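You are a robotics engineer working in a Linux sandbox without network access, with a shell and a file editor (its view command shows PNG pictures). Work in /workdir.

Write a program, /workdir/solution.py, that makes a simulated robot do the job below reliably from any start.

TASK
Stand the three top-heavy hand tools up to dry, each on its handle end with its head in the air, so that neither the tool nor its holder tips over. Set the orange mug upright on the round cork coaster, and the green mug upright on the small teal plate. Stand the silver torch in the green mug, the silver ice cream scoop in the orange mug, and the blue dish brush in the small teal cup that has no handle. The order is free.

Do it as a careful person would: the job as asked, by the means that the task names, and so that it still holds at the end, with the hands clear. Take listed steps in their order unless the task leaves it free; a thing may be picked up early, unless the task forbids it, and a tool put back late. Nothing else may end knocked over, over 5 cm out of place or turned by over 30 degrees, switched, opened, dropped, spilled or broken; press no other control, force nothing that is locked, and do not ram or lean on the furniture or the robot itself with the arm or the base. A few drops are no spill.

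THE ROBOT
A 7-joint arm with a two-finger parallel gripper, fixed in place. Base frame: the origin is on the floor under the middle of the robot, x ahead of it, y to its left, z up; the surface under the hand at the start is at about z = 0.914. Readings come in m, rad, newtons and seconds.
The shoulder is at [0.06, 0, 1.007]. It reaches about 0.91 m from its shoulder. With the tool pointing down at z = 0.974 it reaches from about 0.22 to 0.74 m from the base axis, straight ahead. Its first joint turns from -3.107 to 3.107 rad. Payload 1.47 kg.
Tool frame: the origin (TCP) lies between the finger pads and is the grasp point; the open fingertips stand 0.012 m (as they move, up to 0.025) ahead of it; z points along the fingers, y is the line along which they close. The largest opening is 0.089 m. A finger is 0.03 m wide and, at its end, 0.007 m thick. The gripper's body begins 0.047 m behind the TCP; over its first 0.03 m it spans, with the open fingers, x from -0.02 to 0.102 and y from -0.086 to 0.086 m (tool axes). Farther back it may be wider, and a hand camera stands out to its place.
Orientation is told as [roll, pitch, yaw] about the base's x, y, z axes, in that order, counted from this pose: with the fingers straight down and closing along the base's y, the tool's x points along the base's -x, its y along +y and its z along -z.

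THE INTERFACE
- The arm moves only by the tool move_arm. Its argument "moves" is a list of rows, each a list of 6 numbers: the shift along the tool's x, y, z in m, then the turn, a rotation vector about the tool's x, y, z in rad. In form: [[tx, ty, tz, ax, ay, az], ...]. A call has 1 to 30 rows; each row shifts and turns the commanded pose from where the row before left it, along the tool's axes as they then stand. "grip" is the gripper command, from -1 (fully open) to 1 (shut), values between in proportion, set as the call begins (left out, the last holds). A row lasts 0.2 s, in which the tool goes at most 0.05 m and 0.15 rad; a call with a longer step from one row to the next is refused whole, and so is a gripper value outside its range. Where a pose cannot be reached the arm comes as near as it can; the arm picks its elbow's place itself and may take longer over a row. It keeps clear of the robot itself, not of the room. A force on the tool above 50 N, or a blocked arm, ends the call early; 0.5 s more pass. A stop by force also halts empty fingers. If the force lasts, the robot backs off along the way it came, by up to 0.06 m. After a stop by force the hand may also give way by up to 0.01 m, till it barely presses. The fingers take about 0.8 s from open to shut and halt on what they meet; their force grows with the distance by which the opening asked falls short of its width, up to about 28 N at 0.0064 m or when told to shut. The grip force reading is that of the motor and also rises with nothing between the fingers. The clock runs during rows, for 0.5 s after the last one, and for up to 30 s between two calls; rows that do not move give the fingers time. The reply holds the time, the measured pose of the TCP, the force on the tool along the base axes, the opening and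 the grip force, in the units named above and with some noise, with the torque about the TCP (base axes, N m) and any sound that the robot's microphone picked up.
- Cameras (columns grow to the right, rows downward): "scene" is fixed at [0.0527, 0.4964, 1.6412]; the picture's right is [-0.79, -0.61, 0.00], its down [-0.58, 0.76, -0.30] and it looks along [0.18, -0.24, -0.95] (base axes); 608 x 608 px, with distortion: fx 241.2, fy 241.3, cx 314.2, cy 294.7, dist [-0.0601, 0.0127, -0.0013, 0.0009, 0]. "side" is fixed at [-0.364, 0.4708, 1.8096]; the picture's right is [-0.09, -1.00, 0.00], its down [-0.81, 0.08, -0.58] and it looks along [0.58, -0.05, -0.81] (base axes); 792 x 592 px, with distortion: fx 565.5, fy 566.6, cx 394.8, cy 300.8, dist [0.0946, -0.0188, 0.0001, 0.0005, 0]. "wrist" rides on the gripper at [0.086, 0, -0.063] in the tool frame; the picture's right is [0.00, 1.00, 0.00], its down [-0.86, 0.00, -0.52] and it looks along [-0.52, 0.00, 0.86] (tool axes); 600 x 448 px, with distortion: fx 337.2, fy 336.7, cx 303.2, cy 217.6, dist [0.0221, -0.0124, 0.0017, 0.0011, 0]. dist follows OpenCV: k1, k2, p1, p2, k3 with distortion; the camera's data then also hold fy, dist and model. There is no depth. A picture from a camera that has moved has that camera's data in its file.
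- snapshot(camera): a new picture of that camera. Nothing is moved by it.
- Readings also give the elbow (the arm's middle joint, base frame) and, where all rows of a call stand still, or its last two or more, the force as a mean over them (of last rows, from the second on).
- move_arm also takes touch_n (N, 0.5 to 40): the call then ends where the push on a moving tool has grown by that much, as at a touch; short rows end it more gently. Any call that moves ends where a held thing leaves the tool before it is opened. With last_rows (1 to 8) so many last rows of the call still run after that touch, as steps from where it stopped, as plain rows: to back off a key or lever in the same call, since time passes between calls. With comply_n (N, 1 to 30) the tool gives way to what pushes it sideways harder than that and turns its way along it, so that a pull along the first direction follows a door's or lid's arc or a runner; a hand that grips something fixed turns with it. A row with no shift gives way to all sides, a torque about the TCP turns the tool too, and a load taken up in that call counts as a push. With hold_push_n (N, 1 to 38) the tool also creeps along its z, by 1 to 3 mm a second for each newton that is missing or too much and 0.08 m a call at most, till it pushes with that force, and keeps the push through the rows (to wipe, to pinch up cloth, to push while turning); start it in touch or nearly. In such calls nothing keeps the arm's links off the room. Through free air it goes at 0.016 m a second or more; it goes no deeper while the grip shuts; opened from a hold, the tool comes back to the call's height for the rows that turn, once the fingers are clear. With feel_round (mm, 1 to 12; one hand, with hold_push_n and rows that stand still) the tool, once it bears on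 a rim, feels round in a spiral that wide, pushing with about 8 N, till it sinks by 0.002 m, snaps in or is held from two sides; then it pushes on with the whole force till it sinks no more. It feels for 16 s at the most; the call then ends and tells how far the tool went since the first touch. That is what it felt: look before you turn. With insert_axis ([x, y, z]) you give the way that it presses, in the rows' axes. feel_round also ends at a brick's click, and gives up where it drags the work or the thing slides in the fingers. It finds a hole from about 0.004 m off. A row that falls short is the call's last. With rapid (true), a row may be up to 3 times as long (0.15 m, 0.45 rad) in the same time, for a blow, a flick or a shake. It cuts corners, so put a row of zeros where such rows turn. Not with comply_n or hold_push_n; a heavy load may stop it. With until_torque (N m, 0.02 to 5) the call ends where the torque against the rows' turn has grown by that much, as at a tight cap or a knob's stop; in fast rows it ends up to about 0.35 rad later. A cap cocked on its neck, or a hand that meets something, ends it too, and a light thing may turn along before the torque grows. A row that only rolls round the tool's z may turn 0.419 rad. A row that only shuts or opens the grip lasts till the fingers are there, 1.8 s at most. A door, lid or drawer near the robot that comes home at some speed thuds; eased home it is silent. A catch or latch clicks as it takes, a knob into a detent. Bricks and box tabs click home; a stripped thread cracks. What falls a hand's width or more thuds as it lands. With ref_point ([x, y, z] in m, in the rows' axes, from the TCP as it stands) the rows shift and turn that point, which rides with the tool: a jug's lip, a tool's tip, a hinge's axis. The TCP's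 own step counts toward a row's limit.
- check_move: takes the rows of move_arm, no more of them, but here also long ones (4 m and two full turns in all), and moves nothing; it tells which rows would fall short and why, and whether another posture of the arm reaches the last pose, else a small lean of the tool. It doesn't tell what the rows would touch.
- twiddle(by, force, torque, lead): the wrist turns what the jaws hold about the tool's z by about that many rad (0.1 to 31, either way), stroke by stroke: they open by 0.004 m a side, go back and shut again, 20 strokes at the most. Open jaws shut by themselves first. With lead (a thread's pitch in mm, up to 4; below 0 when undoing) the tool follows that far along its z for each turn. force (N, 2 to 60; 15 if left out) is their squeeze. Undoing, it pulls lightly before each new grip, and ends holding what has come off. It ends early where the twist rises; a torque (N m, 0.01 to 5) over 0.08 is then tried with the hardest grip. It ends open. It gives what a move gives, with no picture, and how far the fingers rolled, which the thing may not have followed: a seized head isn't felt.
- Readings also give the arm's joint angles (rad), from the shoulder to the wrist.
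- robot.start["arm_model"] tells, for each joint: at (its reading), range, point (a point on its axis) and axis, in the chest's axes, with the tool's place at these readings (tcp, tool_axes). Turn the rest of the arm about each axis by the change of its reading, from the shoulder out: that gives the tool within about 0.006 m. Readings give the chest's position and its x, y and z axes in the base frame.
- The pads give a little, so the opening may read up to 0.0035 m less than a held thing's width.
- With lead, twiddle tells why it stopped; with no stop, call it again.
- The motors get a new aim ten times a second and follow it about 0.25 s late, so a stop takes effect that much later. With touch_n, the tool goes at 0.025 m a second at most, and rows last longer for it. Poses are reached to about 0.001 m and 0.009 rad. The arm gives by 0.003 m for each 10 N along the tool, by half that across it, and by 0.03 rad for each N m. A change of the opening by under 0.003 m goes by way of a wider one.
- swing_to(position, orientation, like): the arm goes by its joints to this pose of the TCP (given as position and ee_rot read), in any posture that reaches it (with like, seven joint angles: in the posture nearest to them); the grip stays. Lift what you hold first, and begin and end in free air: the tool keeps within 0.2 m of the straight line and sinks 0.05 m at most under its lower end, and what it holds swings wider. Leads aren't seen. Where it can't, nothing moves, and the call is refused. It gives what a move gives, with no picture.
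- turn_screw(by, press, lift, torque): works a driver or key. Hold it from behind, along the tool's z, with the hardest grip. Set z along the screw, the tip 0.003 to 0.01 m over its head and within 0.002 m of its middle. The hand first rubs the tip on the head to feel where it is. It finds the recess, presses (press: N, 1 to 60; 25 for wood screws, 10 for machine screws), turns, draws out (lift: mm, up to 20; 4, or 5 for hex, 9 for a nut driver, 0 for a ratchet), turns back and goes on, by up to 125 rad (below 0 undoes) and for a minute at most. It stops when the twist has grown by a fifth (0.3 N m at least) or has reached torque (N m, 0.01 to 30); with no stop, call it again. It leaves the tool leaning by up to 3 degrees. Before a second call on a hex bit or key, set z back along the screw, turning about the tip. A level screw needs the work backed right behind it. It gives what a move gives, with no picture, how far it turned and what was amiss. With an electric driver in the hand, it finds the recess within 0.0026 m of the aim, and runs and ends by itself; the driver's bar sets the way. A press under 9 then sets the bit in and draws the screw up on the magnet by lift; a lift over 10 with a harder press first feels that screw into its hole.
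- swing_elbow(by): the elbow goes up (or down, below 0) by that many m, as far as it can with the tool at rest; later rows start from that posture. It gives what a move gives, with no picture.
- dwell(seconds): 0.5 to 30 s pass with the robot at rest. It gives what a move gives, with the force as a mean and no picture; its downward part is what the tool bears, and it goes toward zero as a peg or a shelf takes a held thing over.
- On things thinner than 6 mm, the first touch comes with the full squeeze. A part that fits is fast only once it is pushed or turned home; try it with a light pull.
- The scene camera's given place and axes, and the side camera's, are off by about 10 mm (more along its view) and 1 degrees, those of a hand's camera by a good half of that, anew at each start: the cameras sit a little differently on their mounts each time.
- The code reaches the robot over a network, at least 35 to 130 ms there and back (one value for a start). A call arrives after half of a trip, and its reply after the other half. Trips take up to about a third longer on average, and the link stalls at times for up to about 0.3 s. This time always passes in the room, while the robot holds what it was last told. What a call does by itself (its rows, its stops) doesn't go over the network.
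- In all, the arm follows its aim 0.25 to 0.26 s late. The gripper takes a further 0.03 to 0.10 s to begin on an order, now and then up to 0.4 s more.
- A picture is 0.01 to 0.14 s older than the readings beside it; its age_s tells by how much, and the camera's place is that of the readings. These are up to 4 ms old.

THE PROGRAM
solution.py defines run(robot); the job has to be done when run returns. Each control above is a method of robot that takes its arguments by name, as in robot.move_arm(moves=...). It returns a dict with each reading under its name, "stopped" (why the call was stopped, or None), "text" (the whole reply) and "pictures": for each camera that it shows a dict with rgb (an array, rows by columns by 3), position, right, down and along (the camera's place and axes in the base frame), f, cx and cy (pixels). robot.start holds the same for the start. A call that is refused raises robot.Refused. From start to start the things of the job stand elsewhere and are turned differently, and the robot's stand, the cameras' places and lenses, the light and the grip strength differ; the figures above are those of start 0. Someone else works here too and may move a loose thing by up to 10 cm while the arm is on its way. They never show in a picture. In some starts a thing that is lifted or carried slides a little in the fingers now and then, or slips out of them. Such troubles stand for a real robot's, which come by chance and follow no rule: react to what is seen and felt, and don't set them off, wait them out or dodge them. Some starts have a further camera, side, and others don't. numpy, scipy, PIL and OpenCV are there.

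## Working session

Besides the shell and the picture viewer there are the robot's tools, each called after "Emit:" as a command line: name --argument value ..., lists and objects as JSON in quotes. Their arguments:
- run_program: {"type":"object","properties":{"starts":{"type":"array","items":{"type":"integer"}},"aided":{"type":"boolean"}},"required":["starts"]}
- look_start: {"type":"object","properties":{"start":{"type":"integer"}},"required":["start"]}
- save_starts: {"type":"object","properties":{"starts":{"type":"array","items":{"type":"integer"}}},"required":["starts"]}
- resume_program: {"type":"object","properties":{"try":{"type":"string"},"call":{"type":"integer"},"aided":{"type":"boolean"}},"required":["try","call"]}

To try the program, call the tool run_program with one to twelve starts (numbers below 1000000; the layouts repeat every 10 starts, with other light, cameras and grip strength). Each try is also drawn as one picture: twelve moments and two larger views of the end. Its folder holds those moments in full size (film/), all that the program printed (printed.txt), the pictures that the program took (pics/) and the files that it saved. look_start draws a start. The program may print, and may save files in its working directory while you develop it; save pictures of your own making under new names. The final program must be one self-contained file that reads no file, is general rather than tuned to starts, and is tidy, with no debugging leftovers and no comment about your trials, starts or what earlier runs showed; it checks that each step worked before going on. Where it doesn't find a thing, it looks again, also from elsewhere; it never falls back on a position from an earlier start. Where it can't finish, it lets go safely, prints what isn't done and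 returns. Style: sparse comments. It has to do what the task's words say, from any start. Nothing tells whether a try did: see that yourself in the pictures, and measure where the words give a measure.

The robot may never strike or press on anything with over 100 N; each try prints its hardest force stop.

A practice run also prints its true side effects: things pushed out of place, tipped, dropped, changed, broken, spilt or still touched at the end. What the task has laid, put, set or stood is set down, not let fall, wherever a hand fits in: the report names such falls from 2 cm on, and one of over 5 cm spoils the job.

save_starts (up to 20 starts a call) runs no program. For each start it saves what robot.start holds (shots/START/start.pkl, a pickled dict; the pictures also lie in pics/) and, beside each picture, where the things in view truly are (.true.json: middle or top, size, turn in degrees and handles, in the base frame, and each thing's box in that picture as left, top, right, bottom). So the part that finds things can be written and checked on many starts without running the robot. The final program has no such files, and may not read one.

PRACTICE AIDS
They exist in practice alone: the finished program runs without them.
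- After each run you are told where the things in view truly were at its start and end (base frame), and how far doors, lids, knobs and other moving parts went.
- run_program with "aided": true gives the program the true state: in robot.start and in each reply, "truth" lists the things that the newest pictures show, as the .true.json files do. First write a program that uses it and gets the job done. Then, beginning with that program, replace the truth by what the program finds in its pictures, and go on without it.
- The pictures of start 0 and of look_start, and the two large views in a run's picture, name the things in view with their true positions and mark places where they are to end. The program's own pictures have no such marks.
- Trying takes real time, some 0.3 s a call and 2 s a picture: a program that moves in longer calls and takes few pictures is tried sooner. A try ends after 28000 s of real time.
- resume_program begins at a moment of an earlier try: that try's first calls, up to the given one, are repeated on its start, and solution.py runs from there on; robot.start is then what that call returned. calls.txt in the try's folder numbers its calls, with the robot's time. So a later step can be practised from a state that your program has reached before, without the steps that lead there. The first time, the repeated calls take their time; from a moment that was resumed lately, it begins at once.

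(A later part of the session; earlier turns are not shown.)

View /workdir/v/m_scene0.png

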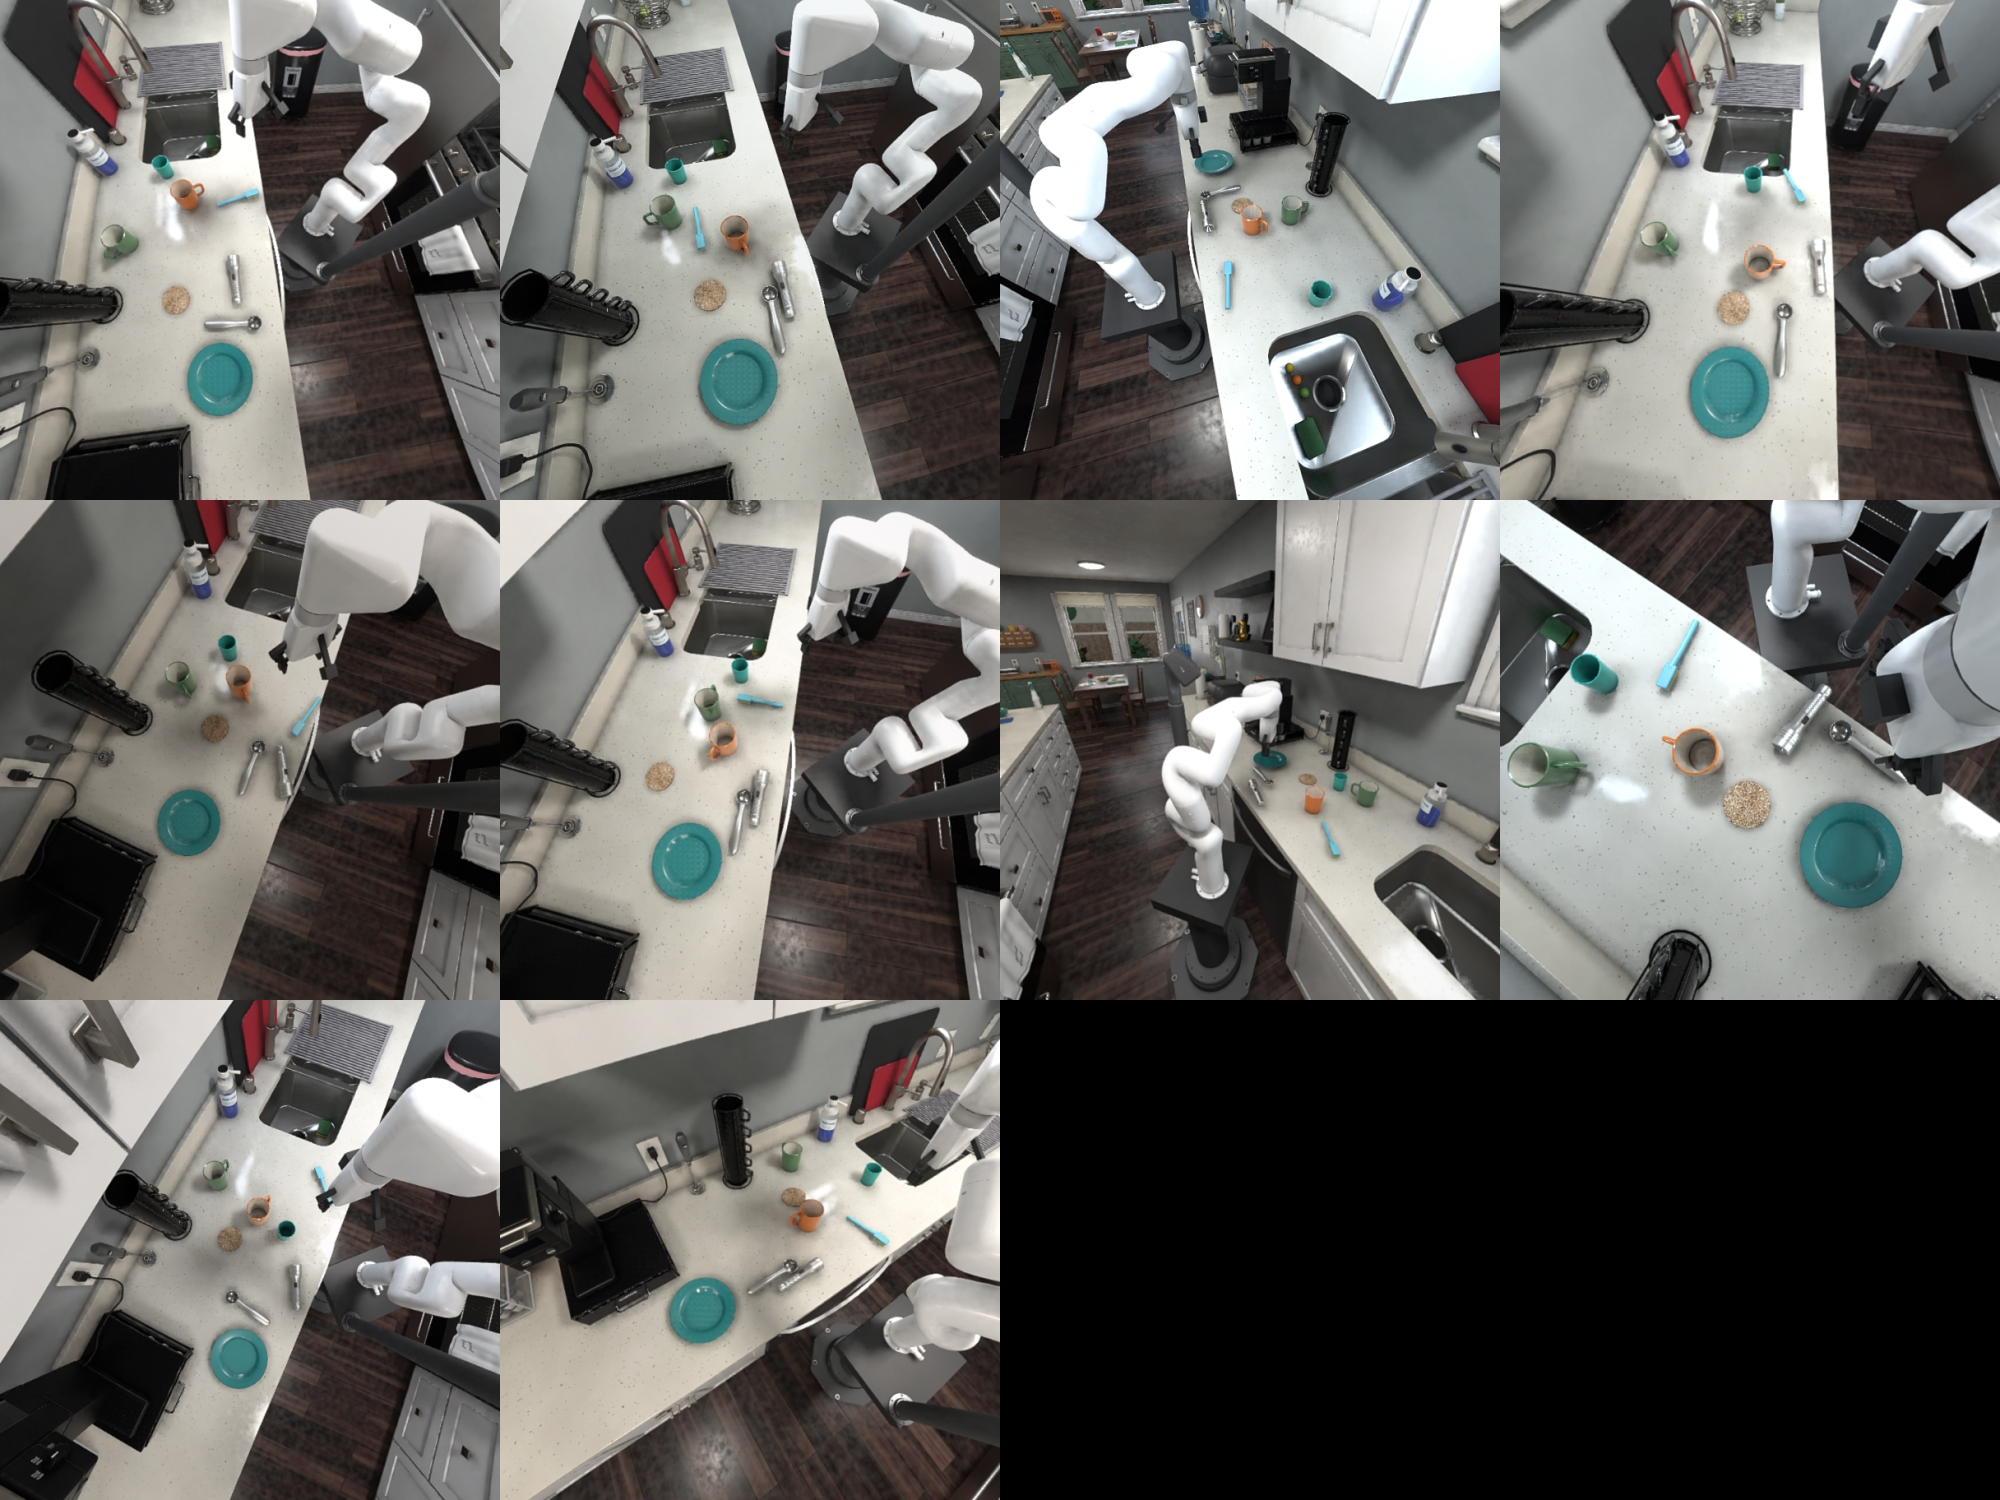

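View /workdir/v/m_side0.png

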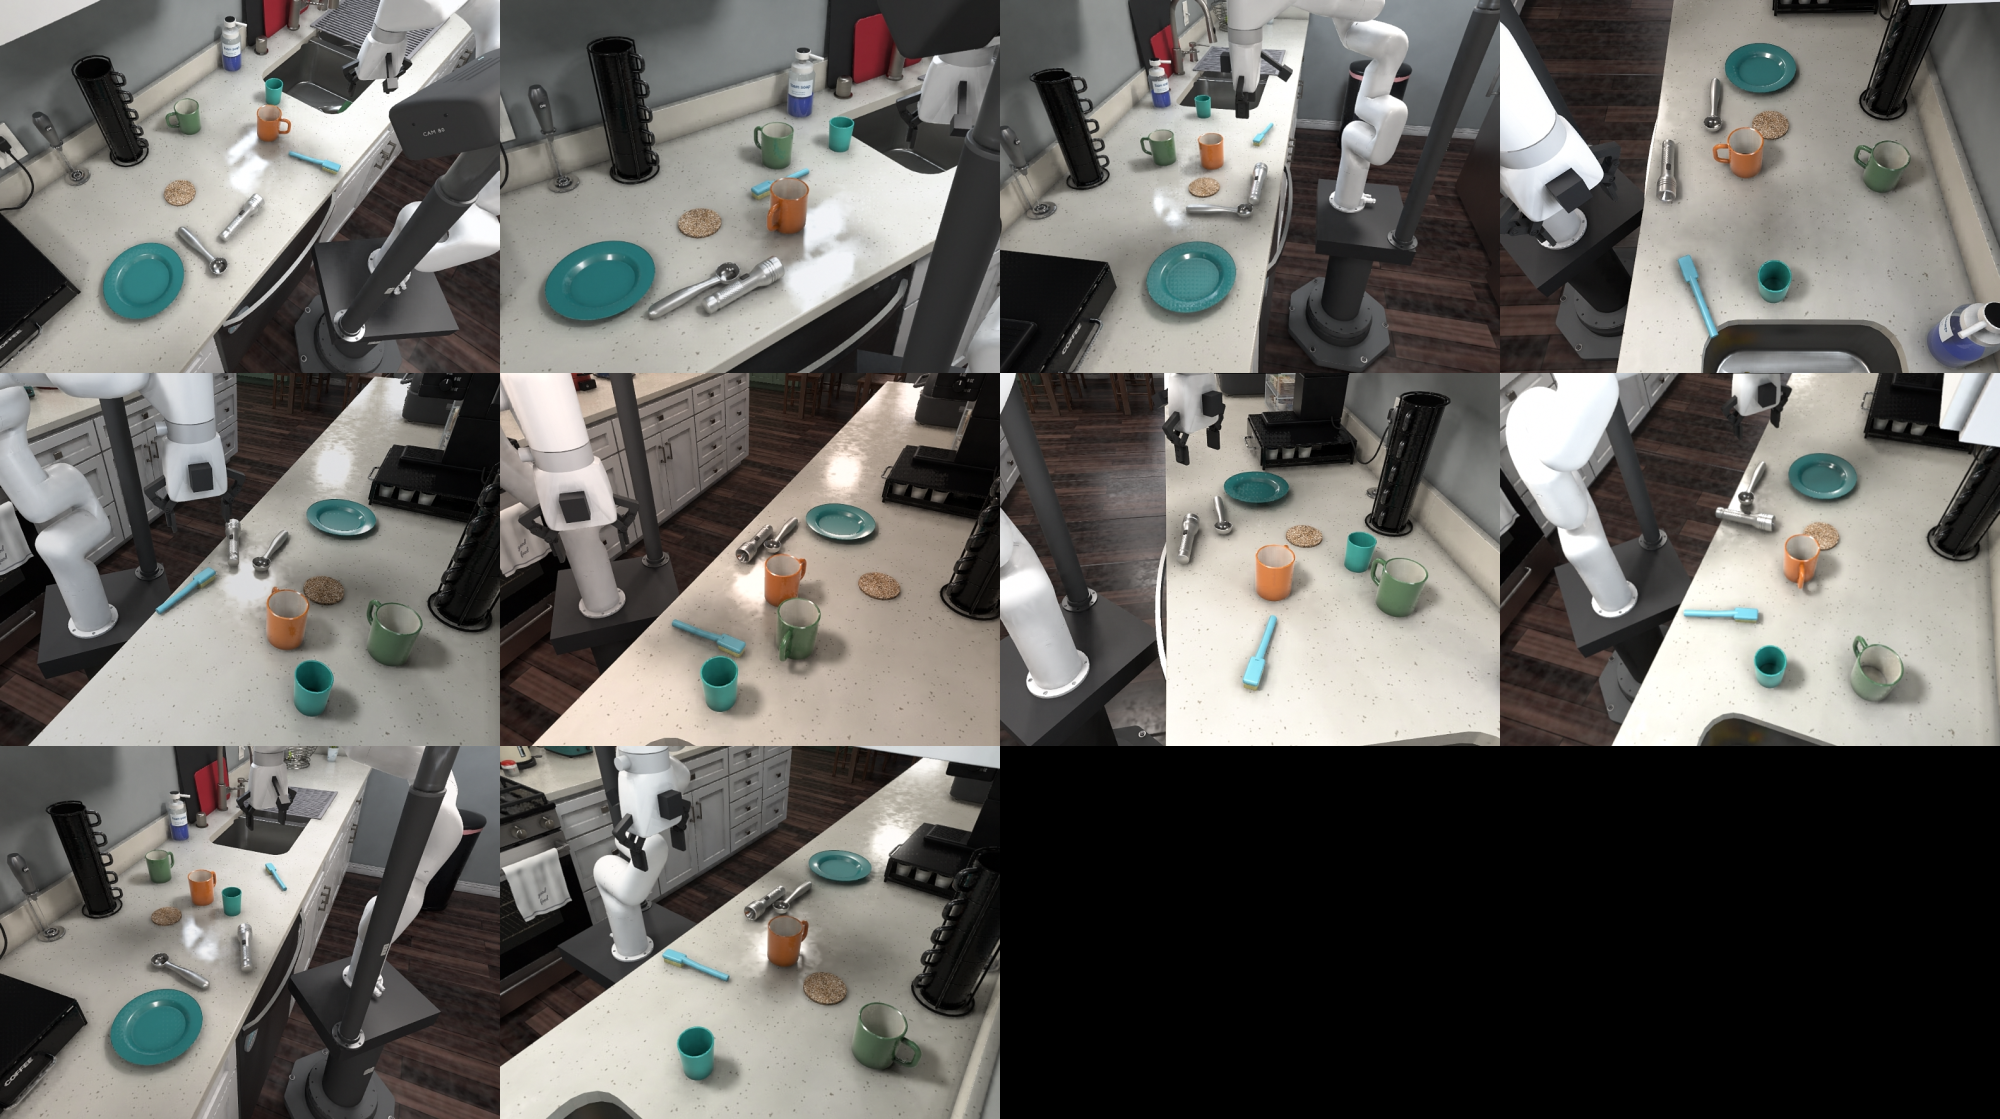

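View /workdir/v/m_scene1.png

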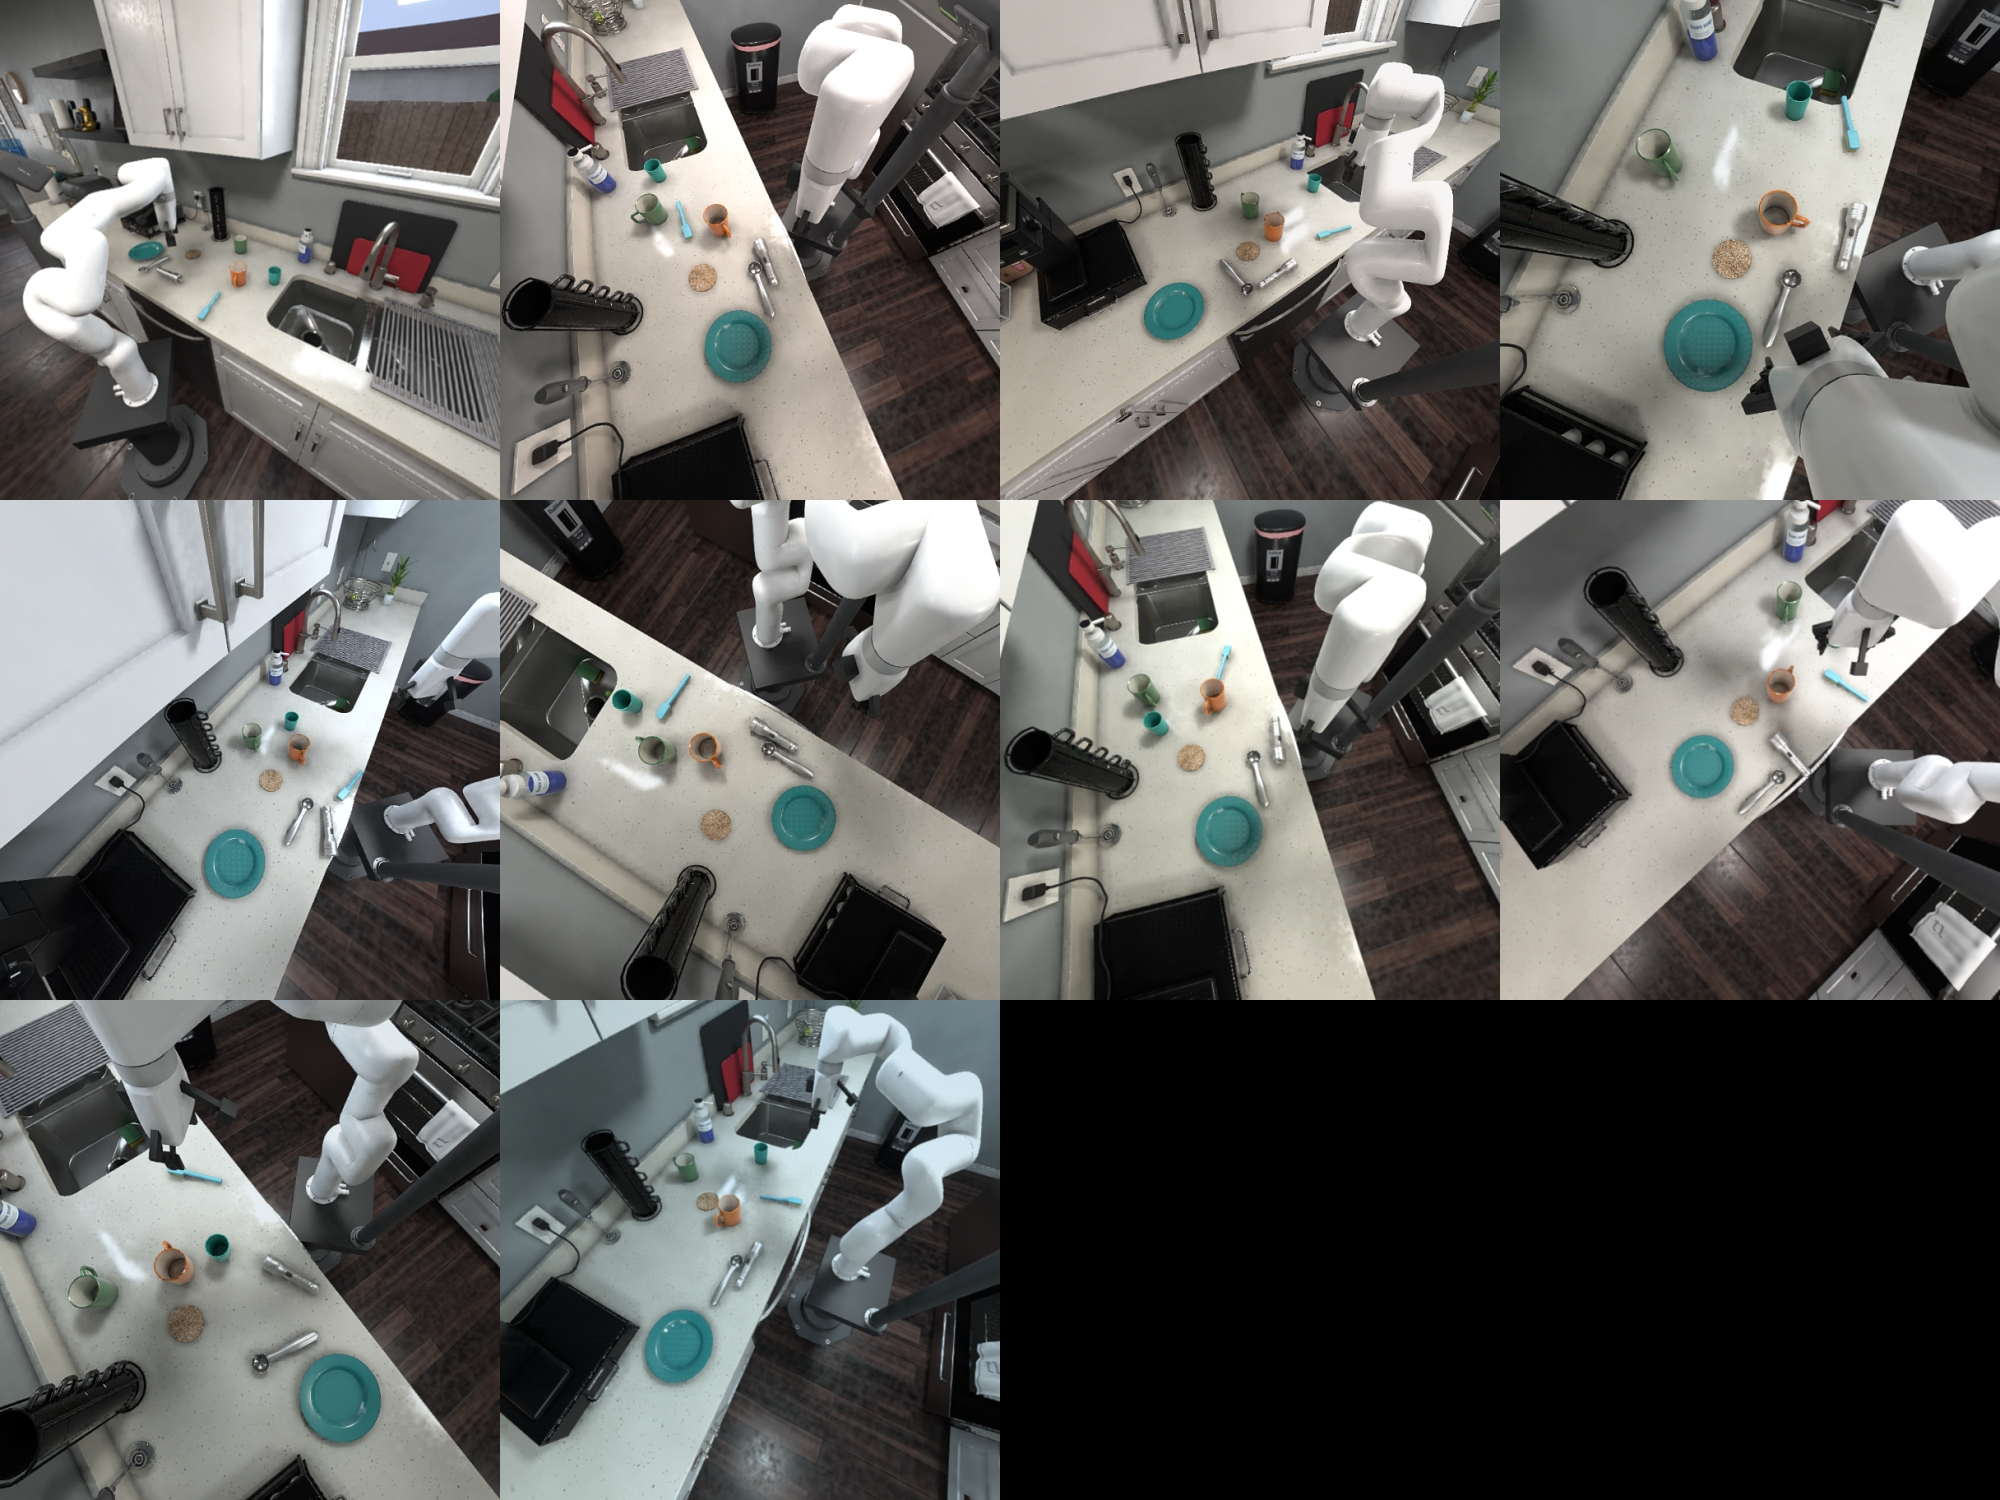

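View /workdir/v/m_wrist0.png

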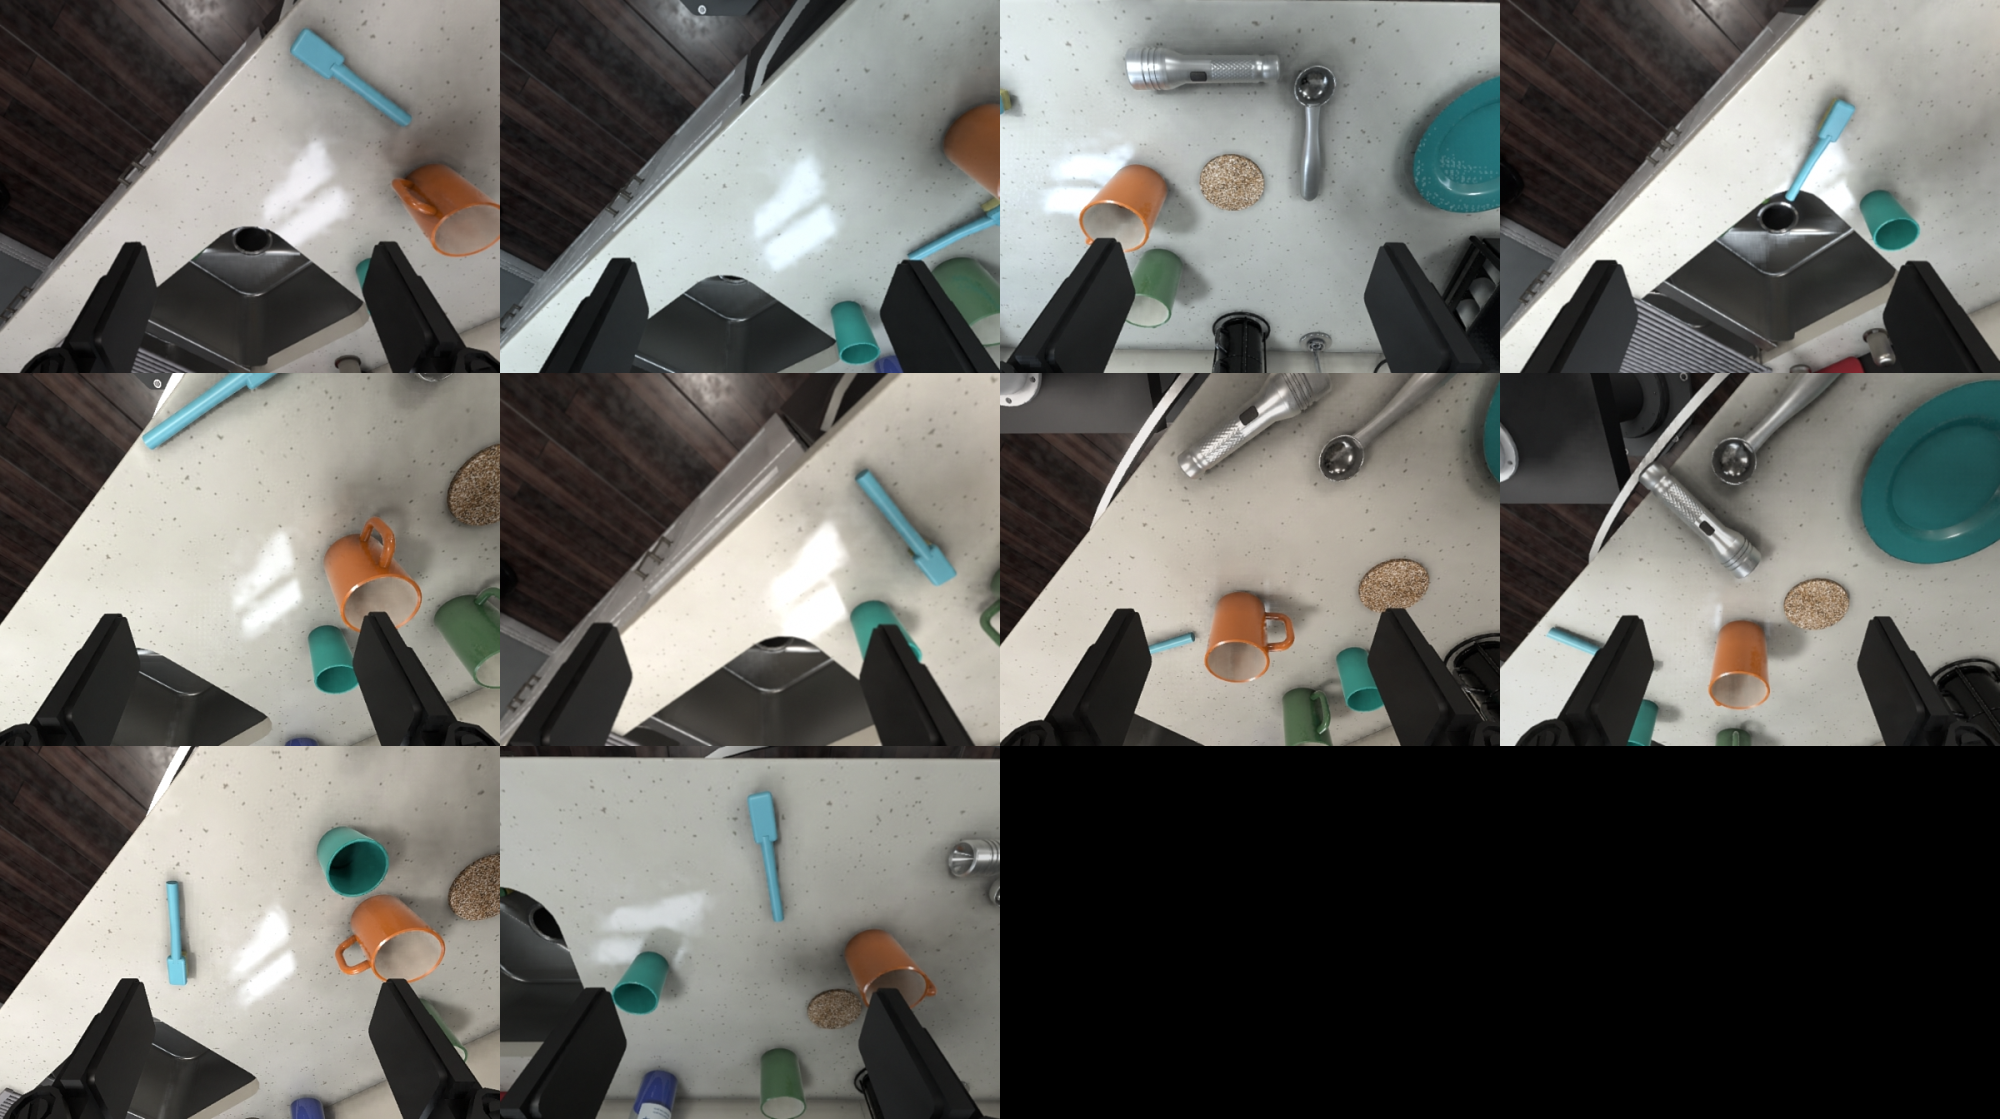

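```bash
cd /workdir; for i in 1 2 7 12 17; do python3 -c "
import json
for c in ('scene','side','wrist'):
    d=json.load(open('shots/$i/pics/000_%s.true.json'%c)); print($i,c,[(t['name'],t.get('top','')) for t in d['things']], [k for k in d if k!='things'])
"; done
```

```text
1 scene [('mug', ''), ('cork coaster', ''), ('mug', ''), ('side plate', ''), ('torch', ''), ('mug', [0.572, 0.451, 0.92]), ('dish brush', ''), ('brush cup', [0.675, 0.295, 0.918]), ('ice cream scoop', ''), ('mug', [0.334, 0.389, 0.92]), ('dishwasher start button', ''), ('dishwasher power button', '')] ['time_s']
1 side [('mug', ''), ('cork coaster', ''), ('mug', ''), ('side plate', ''), ('torch', ''), ('mug', [0.572, 0.451, 0.92]), ('dish brush', ''), ('brush cup', [0.675, 0.295, 0.918]), ('ice cream scoop', ''), ('mug', [0.334, 0.389, 0.92]), ('dishwasher start button', ''), ('dishwasher power button', '')] ['time_s']
1 wrist [('mug', ''), ('cork coaster', ''), ('mug', ''), ('side plate', ''), ('torch', ''), ('mug', [0.572, 0.451, 0.92]), ('dish brush', ''), ('brush cup', [0.675, 0.295, 0.918]), ('ice cream scoop', ''), ('mug', [0.334, 0.389, 0.92]), ('dishwasher start button', ''), ('dishwasher power button', '')] ['time_s']
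2 scene [('mug', ''), ('cork coaster', ''), ('mug', ''), ('side plate', ''), ('torch', ''), ('mug', [0.697, 0.093, 0.92]), ('dish brush', ''), ('brush cup', [0.658, -0.264, 0.918]), ('ice cream scoop', ''), ('mug', [0.533, 0.088, 0.92])] ['time_s']
2 side [('mug', ''), ('cork coaster', ''), ('mug', ''), ('side plate', ''), ('torch', ''), ('mug', [0.697, 0.093, 0.92]), ('dish brush', ''), ('brush cup', [0.658, -0.264, 0.918]), ('ice cream scoop', ''), ('mug', [0.533, 0.088, 0.92])] ['time_s']
2 wrist [('mug', ''), ('cork coaster', ''), ('mug', ''), ('side plate', ''), ('torch', ''), ('mug', [0.697, 0.093, 0.92]), ('dish brush', ''), ('brush cup', [0.658, -0.264, 0.918]), ('ice cream scoop', ''), ('mug', [0.533, 0.088, 0.92])] ['time_s']
7 scene [('mug', ''), ('cork coaster', ''), ('mug', ''), ('side plate', ''), ('torch', ''), ('dish brush', ''), ('brush cup', [0.522, 0.244, 0.918]), ('ice cream scoop', ''), ('mug', [0.324, 0.44, 0.92])] ['time_s']
7 side [('mug', ''), ('cork coaster', ''), ('mug', ''), ('side plate', ''), ('torch', ''), ('dish brush', ''), ('brush cup', [0.522, 0.244, 0.918]), ('ice cream scoop', ''), ('mug', [0.324, 0.44, 0.92])] ['time_s']
7 wrist [('mug', ''), ('cork coaster', ''), ('mug', ''), ('side plate', ''), ('torch', ''), ('dish brush', ''), ('brush cup', [0.522, 0.244, 0.918]), ('ice cream scoop', ''), ('mug', [0.324, 0.44, 0.92])] ['time_s']
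12 scene [('mug', ''), ('cork coaster', ''), ('mug', ''), ('side plate', ''), ('torch', ''), ('mug', [0.697, 0.093, 0.92]), ('dish brush', ''), ('brush cup', [0.658, -0.264, 0.918]), ('ice cream scoop', ''), ('brush cup', '')] ['time_s']
12 side [('mug', ''), ('cork coaster', ''), ('mug', ''), ('side plate', ''), ('torch', ''), ('mug', [0.697, 0.093, 0.92]), ('dish brush', ''), ('brush cup', [0.658, -0.264, 0.918]), ('ice cream scoop', ''), ('brush cup', '')] ['time_s']
12 wrist [('mug', ''), ('cork coaster', ''), ('mug', ''), ('side plate', ''), ('torch', ''), ('mug', [0.697, 0.093, 0.92]), ('dish brush', ''), ('brush cup', [0.658, -0.264, 0.918]), ('ice cream scoop', ''), ('brush cup', '')] ['time_s']
17 scene [('mug', ''), ('cork coaster', ''), ('mug', ''), ('side plate', ''), ('torch', ''), ('mug', [0.631, 0.417, 0.92]), ('dish brush', ''), ('brush cup', [0.522, 0.244, 0.918]), ('ice cream scoop', ''), ('mug', [0.324, 0.44, 0.92]), ('brush cup', '')] ['time_s']
17 side [('mug', ''), ('cork coaster', ''), ('mug', ''), ('side plate', ''), ('torch', ''), ('mug', [0.631, 0.417, 0.92]), ('dish brush', ''), ('brush cup', [0.522, 0.244, 0.918]), ('ice cream scoop', ''), ('mug', [0.324, 0.44, 0.92]), ('brush cup', '')] ['time_s']
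17 wrist [('mug', ''), ('cork coaster', ''), ('mug', ''), ('side plate', ''), ('torch', ''), ('mug', [0.631, 0.417, 0.92]), ('dish brush', ''), ('brush cup', [0.522, 0.244, 0.918]), ('ice cream scoop', ''), ('mug', [0.324, 0.44, 0.92]), ('brush cup', '')] ['time_s']
```

```bash
cd /workdir; cat > solution.py <<'E'
import time, os, numpy as np
def run(robot):
    print(os.getcwd(), [a for a in dir(robot) if not a.startswith('_')])
    def show(n, f, **k):
        t=time.time()
        try:
            r=f(**k)
        except robot.Refused as e:
            print(n,'REFUSED',e); return
        print('==',n,round(time.time()-t,2),{a:b for a,b in r.items() if a not in('pictures','text','truth')}, list(r.get('pictures',{})))
        print(r['text'])
        return r
    show('move',robot.move_arm,moves=[[0,0,-0.03,0,0,0]])
    show('check',robot.check_move,moves=[[0,0,-0.03,0,0,0]])
    show('check',robot.check_move,moves=[[0,0,0,0,0,1.0],[0,0,0,0,0,-3.0],[-0.6,0,0,0,0,0]])
    show('swing',robot.swing_to,position=[0.33,0.3,1.22],orientation=[0,0,-2.3],like=[0.84,-0.2,0,1.5,0,1.7,0])
    show('snap',robot.snapshot,camera='wrist')
    show('move',robot.move_arm,moves=[[0,0,0,0,0.135,0]]*4)
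    show('snap',robot.snapshot,camera='wrist')
    show('snap',robot.snapshot,camera='side')
    for g in (0.5,0,-0.5,1):
        show('grip %s'%g,robot.move_arm,moves=[[0]*6],grip=g)
    show('snap',robot.snapshot,camera='wrist')
    show('dwell',robot.dwell,seconds=1)
    show('elbow',robot.swing_elbow,by=0.05)
E
```

```text
(no output)
```

Emit:
run_program --starts '[0]' --aided true

```text
start 0: the program ran to its end; ended at 14 s after 15 calls; force stops 0; side effects: none; picture: runs/002_start0/film.png
truly, at the start (base frame, m): mug middle [0.502, 0.313, 0.962], turned -113.0 degrees; cork coaster middle [0.286, 0.632, 0.917], turned -132.0 degrees; mug middle [0.563, 0.617, 0.962], turned 105.0 degrees; side plate middle [0.014, 0.713, 0.926], turned -44.0 degrees; torch middle [0.168, 0.451, 0.936], turned -45.0 degrees; dish brush middle [0.363, 0.201, 0.928], turned -123.0 degrees; brush cup top [0.68, 0.29, 0.918], turned -20.0 degrees; ice cream scoop middle [0.083, 0.569, 0.927], turned -140.0 degrees; mug top [0.51, 0.33, 0.92], turned -113.0 degrees; brush cup middle [0.68, 0.29, 0.952], turned -20.0 degrees
truly, at the end (base frame, m): mug middle [0.502, 0.313, 0.962], turned -113.0 degrees; cork coaster middle [0.286, 0.632, 0.917], turned -132.0 degrees; mug middle [0.563, 0.617, 0.962], turned 105.0 degrees; side plate middle [0.014, 0.713, 0.926], turned -44.0 degrees; torch middle [0.168, 0.451, 0.936], turned -45.0 degrees; dish brush middle [0.363, 0.201, 0.928], turned -123.0 degrees; brush cup top [0.68, 0.29, 0.918], turned -20.0 degrees; ice cream scoop middle [0.083, 0.569, 0.927], turned -140.0 degrees; mug top [0.51, 0.33, 0.92], turned -113.0 degrees; brush cup middle [0.68, 0.29, 0.952], turned -20.0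 degrees
 a turn about the tool's z of": [3.491, -3.84], 'chest position': [0.0, 0.0, 1.007], 'chest axes': [[1.0, 0.0, 0.0], [0.0, 1.0, 0.0], [0.0, 0.0, 1.0]]} []
clock: 11.2
position: [0.3296, 0.2993, 1.2206]
ee_rot: [-0.003, 0.538, -2.302]
contact_force: [0.4, 0.3, -1.0]
mean force: [0.25, -0.06, -0.07]
ft_torque: [0.01, -0.01, 0.03]
gripper_width: 0.0
grip_force: 22.3
joint angles: [0.812, -0.595, 0.014, 2.056, 0.021, 1.143, -0.017]
elbow: [-0.0235, -0.0879, 1.2789]
joints allow a turn about the tool's z of: [3.491, -3.84]
chest position: [0.0, 0.0, 1.007]
chest axes: [[1.0, 0.0, 0.0], [0.0, 1.0, 0.0], [0.0, 0.0, 1.0]]
== snap 0.89 {'stopped': None, 'taken': ''} ['wrist']
taken
== dwell 0.75 {'stopped': None, 'clock': 12.9, 'position': [0.3296, 0.2993, 1.2206], 'ee_rot': [-0.003, 0.538, -2.302], 'contact_force': [0.2, -0.4, 0.5], 'mean force': [0.27, 0.23, -0.07], 'ft_torque': [0.03, 0.0, 0.01], 'gripper_width': 0.0, 'grip_force': 22.8, 'joint angles': [0.812, -0.595, 0.014, 2.056, 0.021, 1.143, -0.017], 'elbow': [-0.0235, -0.0879, 1.2789], 'chest position': [0.0, 0.0, 1.007], 'chest axes': [[1.0, 0.0, 0.0], [0.0, 1.0, 0.0], [0.0, 0.0, 1.0]]} []
clock: 12.9
position: [0.3296, 0.2993, 1.2206]
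ee_rot: [-0.003, 0.538, -2.302]
contact_force: [0.2, -0.4, 0.5]
mean force: [0.27, 0.23, -0.07]
ft_torque: [0.03, 0.0, 0.01]
gripper_width: 0.0
grip_force: 22.8
joint angles: [0.812, -0.595, 0.014, 2.056, 0.021, 1.143, -0.017]
elbow: [-0.0235, -0.0879, 1.2789]
chest position: [0.0, 0.0, 1.007]
chest axes: [[1.0, 0.0, 0.0], [0.0, 1.0, 0.0], [0.0, 0.0, 1.0]]
== elbow 0.48 {'stopped': None, 'clock': 13.8, 'position': [0.3296, 0.2993, 1.2206], 'ee_rot': [-0.003, 0.538, -2.302], 'contact_force': [0.2, 0.3, -0.9], 'ft_torque': [0.02, -0.06, -0.01], 'gripper_width': 0.0, 'grip_force': 22.6, 'joint angles': [0.812, -0.595, 0.014, 2.056, 0.021, 1.143, -0.017], 'elbow': [-0.0235, -0.0879, 1.2789], 'out of reach, approached as far as the arm can': 'row 1', 'chest position': [0.0, 0.0, 1.007], 'chest axes': [[1.0, 0.0, 0.0], [0.0, 1.0, 0.0], [0.0, 0.0, 1.0]]} []
clock: 13.8
position: [0.3296, 0.2993, 1.2206]
ee_rot: [-0.003, 0.538, -2.302]
contact_force: [0.2, 0.3, -0.9]
ft_torque: [0.02, -0.06, -0.01]
gripper_width: 0.0
grip_force: 22.6
joint angles: [0.812, -0.595, 0.014, 2.056, 0.021, 1.143, -0.017]
elbow: [-0.0235, -0.0879, 1.2789]
out of reach, approached as far as the arm can: row 1
chest position: [0.0, 0.0, 1.007]
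chest axes: [[1.0, 0.0, 0.0], [0.0, 1.0, 0.0], [0.0, 0.0, 1.0]]
```

```bash
cd /workdir; ls -R runs/002_start0; grep -v -E "^(clock|position|ee_rot|contact_f|ft_t|gripper_w|grip_f|joint a|elbow|chest|mean f)" runs/002_start0/printed.txt | cut -c1-900; cat runs/002_start0/calls.txt
```

```text
runs/002_start0:
calls.txt
film
film.png
pics
printed.txt
solution.py

runs/002_start0/film:
00_0s.png
01_0s.png
02_6s.png
03_6s.png
04_6s.png
05_6s.png
06_11s.png
07_11s.png
08_11s.png
09_11s.png
10_14s.png
11_14s.png

runs/002_start0/pics:
000_scene.json
000_scene.png
000_side.json
000_side.png
000_wrist.json
000_wrist.png
005_wrist.json
005_wrist.png
008_wrist.json
008_wrist.png
009_side.json
009_side.png
015_wrist.json
015_wrist.png
/workdir/runs/002_start0 ['Refused', 'start']
== move 0.49 {'stopped': None, 'clock': 0.8, 'position': [0.3819, 0.0886, 1.2167], 'ee_rot': [0.0, 0.0, 0.0], 'contact_force': [-0.7, -1.7, 0.5], 'ft_torque': [0.03, 0.02, 0.02], 'gripper_width': 0.0887, 'grip_force': 0.0, 'joint angles': [1.45, -0.571, -0.698, 1.642, -0.38, 1.93, -2.447], 'elbow': [0.078, -0.1278, 1.2754], "joints allow a turn about the tool's z of": [5.934, -1.396], 'chest position': [0.0, 0.0, 1.007], 'chest axes': [[1.0, 0.0, 0.0], [0.0, 1.0, 0.0], [0.0, 0.0, 1.0]]} []
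joints allow a turn about the tool's z of: [5.934, -1.396]
== check 0.09 {'stopped': None, 'every row is in reach': ''} []
every row is in reach
== check 0.4 {'stopped': None, 'would fall short': "row 2, 3 (row 2: the arm would meet the robot's body; short by 0.0 m and 0.524 rad; no clear posture reaches the last pose from here; it does with the tool turned by [0.489, -0.175, 0.0] rad about the base axes)"} []
would fall short: row 2, 3 (row 2: the arm would meet the robot's body; short by 0.0 m and 0.524 rad; no clear posture reaches the last pose from here; it does with the tool turned by [0.489, -0.175, 0.0] rad about the base axes)
== swing 1.75 {'stopped': None, 'clock': 4.5, 'position': [0.3301, 0.2999, 1.2195], 'ee_rot': [0.002, -0.002, -2.297], 'contact_force': [-0.5, -0.6, 0.3], 'ft_torque': [0.01, 0.0, 0.02], 'gripper_width': 0.0887, 'grip_force': 0.1, 'joint angles': [0.876, -0.122, -0.033, 1.435, -0.005, 1.831, -0.003], 'elbow': [0.072, 0.01, 1.3051], 'chest position': [0.0, 0.0, 1.007], 'chest axes': [[1.0, 0.0, 0.0], [0.0, 1.0, 0.0], [0.0, 0.0, 1.0]]} []
== snap 0.99 {'stopped': None, 'taken': ''} ['wrist']
taken
== move 0.73 {'stopped': None, 'clock': 5.9, 'position': [0.3299, 0.2994, 1.2194], 'ee_rot': [-0.006, 0.532, -2.304], 'contact_force': [-0.5, -0.5, 0.4], 'ft_torque': [0.02, 0.02, 0.0], 'gripper_width': 0.0887, 'grip_force': 0.0, 'joint angles': [0.812, -0.592, 0.014, 2.056, 0.021, 1.145, -0.017], 'elbow': [-0.0236, -0.0854, 1.2821], "joints allow a turn about the tool's z of": [3.491, -3.84], 'chest position': [0.0, 0.0, 1.007], 'chest axes': [[1.0, 0.0, 0.0], [0.0, 1.0, 0.0], [0.0, 0.0, 1.0]]} []
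joints allow a turn about the tool's z of: [3.491, -3.84]
== snap 0.85 {'stopped': None, 'taken': ''} ['wrist']
taken
== snap 0.93 {'stopped': None, 'taken': ''} ['side']
taken
== grip 0.5 0.63 {'stopped': None, 'clock': 7.5, 'position': [0.3296, 0.2993, 1.2206], 'ee_rot': [-0.003, 0.538, -2.302], 'contact_force': [-0.2, 0.1, 0.5], 'mean force': [-0.04, -0.05, 0.09], 'ft_torque': [-0.01, -0.02, -0.02], 'gripper_width': 0.0217, 'grip_force': 0.1, 'joint angles': [0.812, -0.595, 0.014, 2.056, 0.021, 1.143, -0.017], 'elbow': [-0.0235, -0.0879, 1.2789], "joints allow a turn about the tool's z of": [3.491, -3.84], 'chest position': [0.0, 0.0, 1.007], 'chest axes': [[1.0, 0.0, 0.0], [0.0, 1.0, 0.0], [0.0, 0.0, 1.0]]} []
joints allow a turn about the tool's z of: [3.491, -3.84]
== grip 0 0.52 {'stopped': None, 'clock': 8.7, 'position': [0.3296, 0.2993, 1.2206], 'ee_rot': [-0.003, 0.538, -2.302], 'contact_force': [-0.5, 0.1, 0.5], 'mean force': [-0.06, 0.16, -0.14], 'ft_torque': [-0.01, -0.02, 0.03], 'gripper_width': 0.0446, 'grip_force': 0.0, 'joint angles': [0.812, -0.595, 0.014, 2.056, 0.021, 1.143, -0.017], 'elbow': [-0.0235, -0.0879, 1.2789], "joints allow a turn about the tool's z of": [3.491, -3.84], 'chest position': [0.0, 0.0, 1.007], 'chest axes': [[1.0, 0.0, 0.0], [0.0, 1.0, 0.0], [0.0, 0.0, 1.0]]} []
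joints allow a turn about the tool's z of: [3.491, -3.84]
== grip -0.5 0.52 {'stopped': None, 'clock': 9.8, 'position': [0.3296, 0.2993, 1.2206], 'ee_rot': [-0.003, 0.538, -2.302], 'contact_force': [1.1, 0.1, -0.7], 'mean force': [-0.01, -0.04, 0.12], 'ft_torque': [0.0, -0.01, 0.02], 'gripper_width': 0.0667, 'grip_force': 0.0, 'joint angles': [0.812, -0.595, 0.014, 2.056, 0.021, 1.143, -0.017], 'elbow': [-0.0235, -0.0879, 1.2789], "joints allow a turn about the tool's z of": [3.491, -3.84], 'chest position': [0.0, 0.0, 1.007], 'chest axes': [[1.0, 0.0, 0.0], [0.0, 1.0, 0.0], [0.0, 0.0, 1.0]]} []
joints allow a turn about the tool's z of: [3.491, -3.84]
== grip 1 0.68 {'stopped': None, 'clock': 11.2, 'position': [0.3296, 0.2993, 1.2206], 'ee_rot': [-0.003, 0.538, -2.302], 'contact_force': [0.4, 0.3, -1.0], 'mean force': [0.25, -0.06, -0.07], 'ft_torque': [0.01, -0.01, 0.03], 'gripper_width': 0.0, 'grip_force': 22.3, 'joint angles': [0.812, -0.595, 0.014, 2.056, 0.021, 1.143, -0.017], 'elbow': [-0.0235, -0.0879, 1.2789], "joints allow a turn about the tool's z of": [3.491, -3.84], 'chest position': [0.0, 0.0, 1.007], 'chest axes': [[1.0, 0.0, 0.0], [0.0, 1.0, 0.0], [0.0, 0.0, 1.0]]} []
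joints allow a turn about the tool's z of: [3.491, -3.84]
== snap 0.89 {'stopped': None, 'taken': ''} ['wrist']
taken
== dwell 0.75 {'stopped': None, 'clock': 12.9, 'position': [0.3296, 0.2993, 1.2206], 'ee_rot': [-0.003, 0.538, -2.302], 'contact_force': [0.2, -0.4, 0.5], 'mean force': [0.27, 0.23, -0.07], 'ft_torque': [0.03, 0.0, 0.01], 'gripper_width': 0.0, 'grip_force': 22.8, 'joint angles': [0.812, -0.595, 0.014, 2.056, 0.021, 1.143, -0.017], 'elbow': [-0.0235, -0.0879, 1.2789], 'chest position': [0.0, 0.0, 1.007], 'chest axes': [[1.0, 0.0, 0.0], [0.0, 1.0, 0.0], [0.0, 0.0, 1.0]]} []
== elbow 0.48 {'stopped': None, 'clock': 13.8, 'position': [0.3296, 0.2993, 1.2206], 'ee_rot': [-0.003, 0.538, -2.302], 'contact_force': [0.2, 0.3, -0.9], 'ft_torque': [0.02, -0.06, -0.01], 'gripper_width': 0.0, 'grip_force': 22.6, 'joint angles': [0.812, -0.595, 0.014, 2.056, 0.021, 1.143, -0.017], 'elbow': [-0.0235, -0.0879, 1.2789], 'out of reach, approached as far as the arm can': 'row 1', 'chest position': [0.0, 0.0, 1.007], 'chest axes': [[1.0, 0.0, 0.0], [0.0, 1.0, 0.0], [0.0, 0.0, 1.0]]} []
out of reach, approached as far as the arm can: row 1
1 0.8 s move_arm
2 0.9 s check_move
3 1.0 s check_move
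4 4.5 s swing_to
5 4.5 s snapshot
6 5.9 s move_arm
7 6.0 s snapshot
8 6.1 s snapshot
9 7.5 s move_arm
10 8.7 s move_arm
11 9.8 s move_arm
12 11.2 s move_arm
13 11.3 s snapshot
14 12.9 s dwell
15 13.8 s swing_elbow
```

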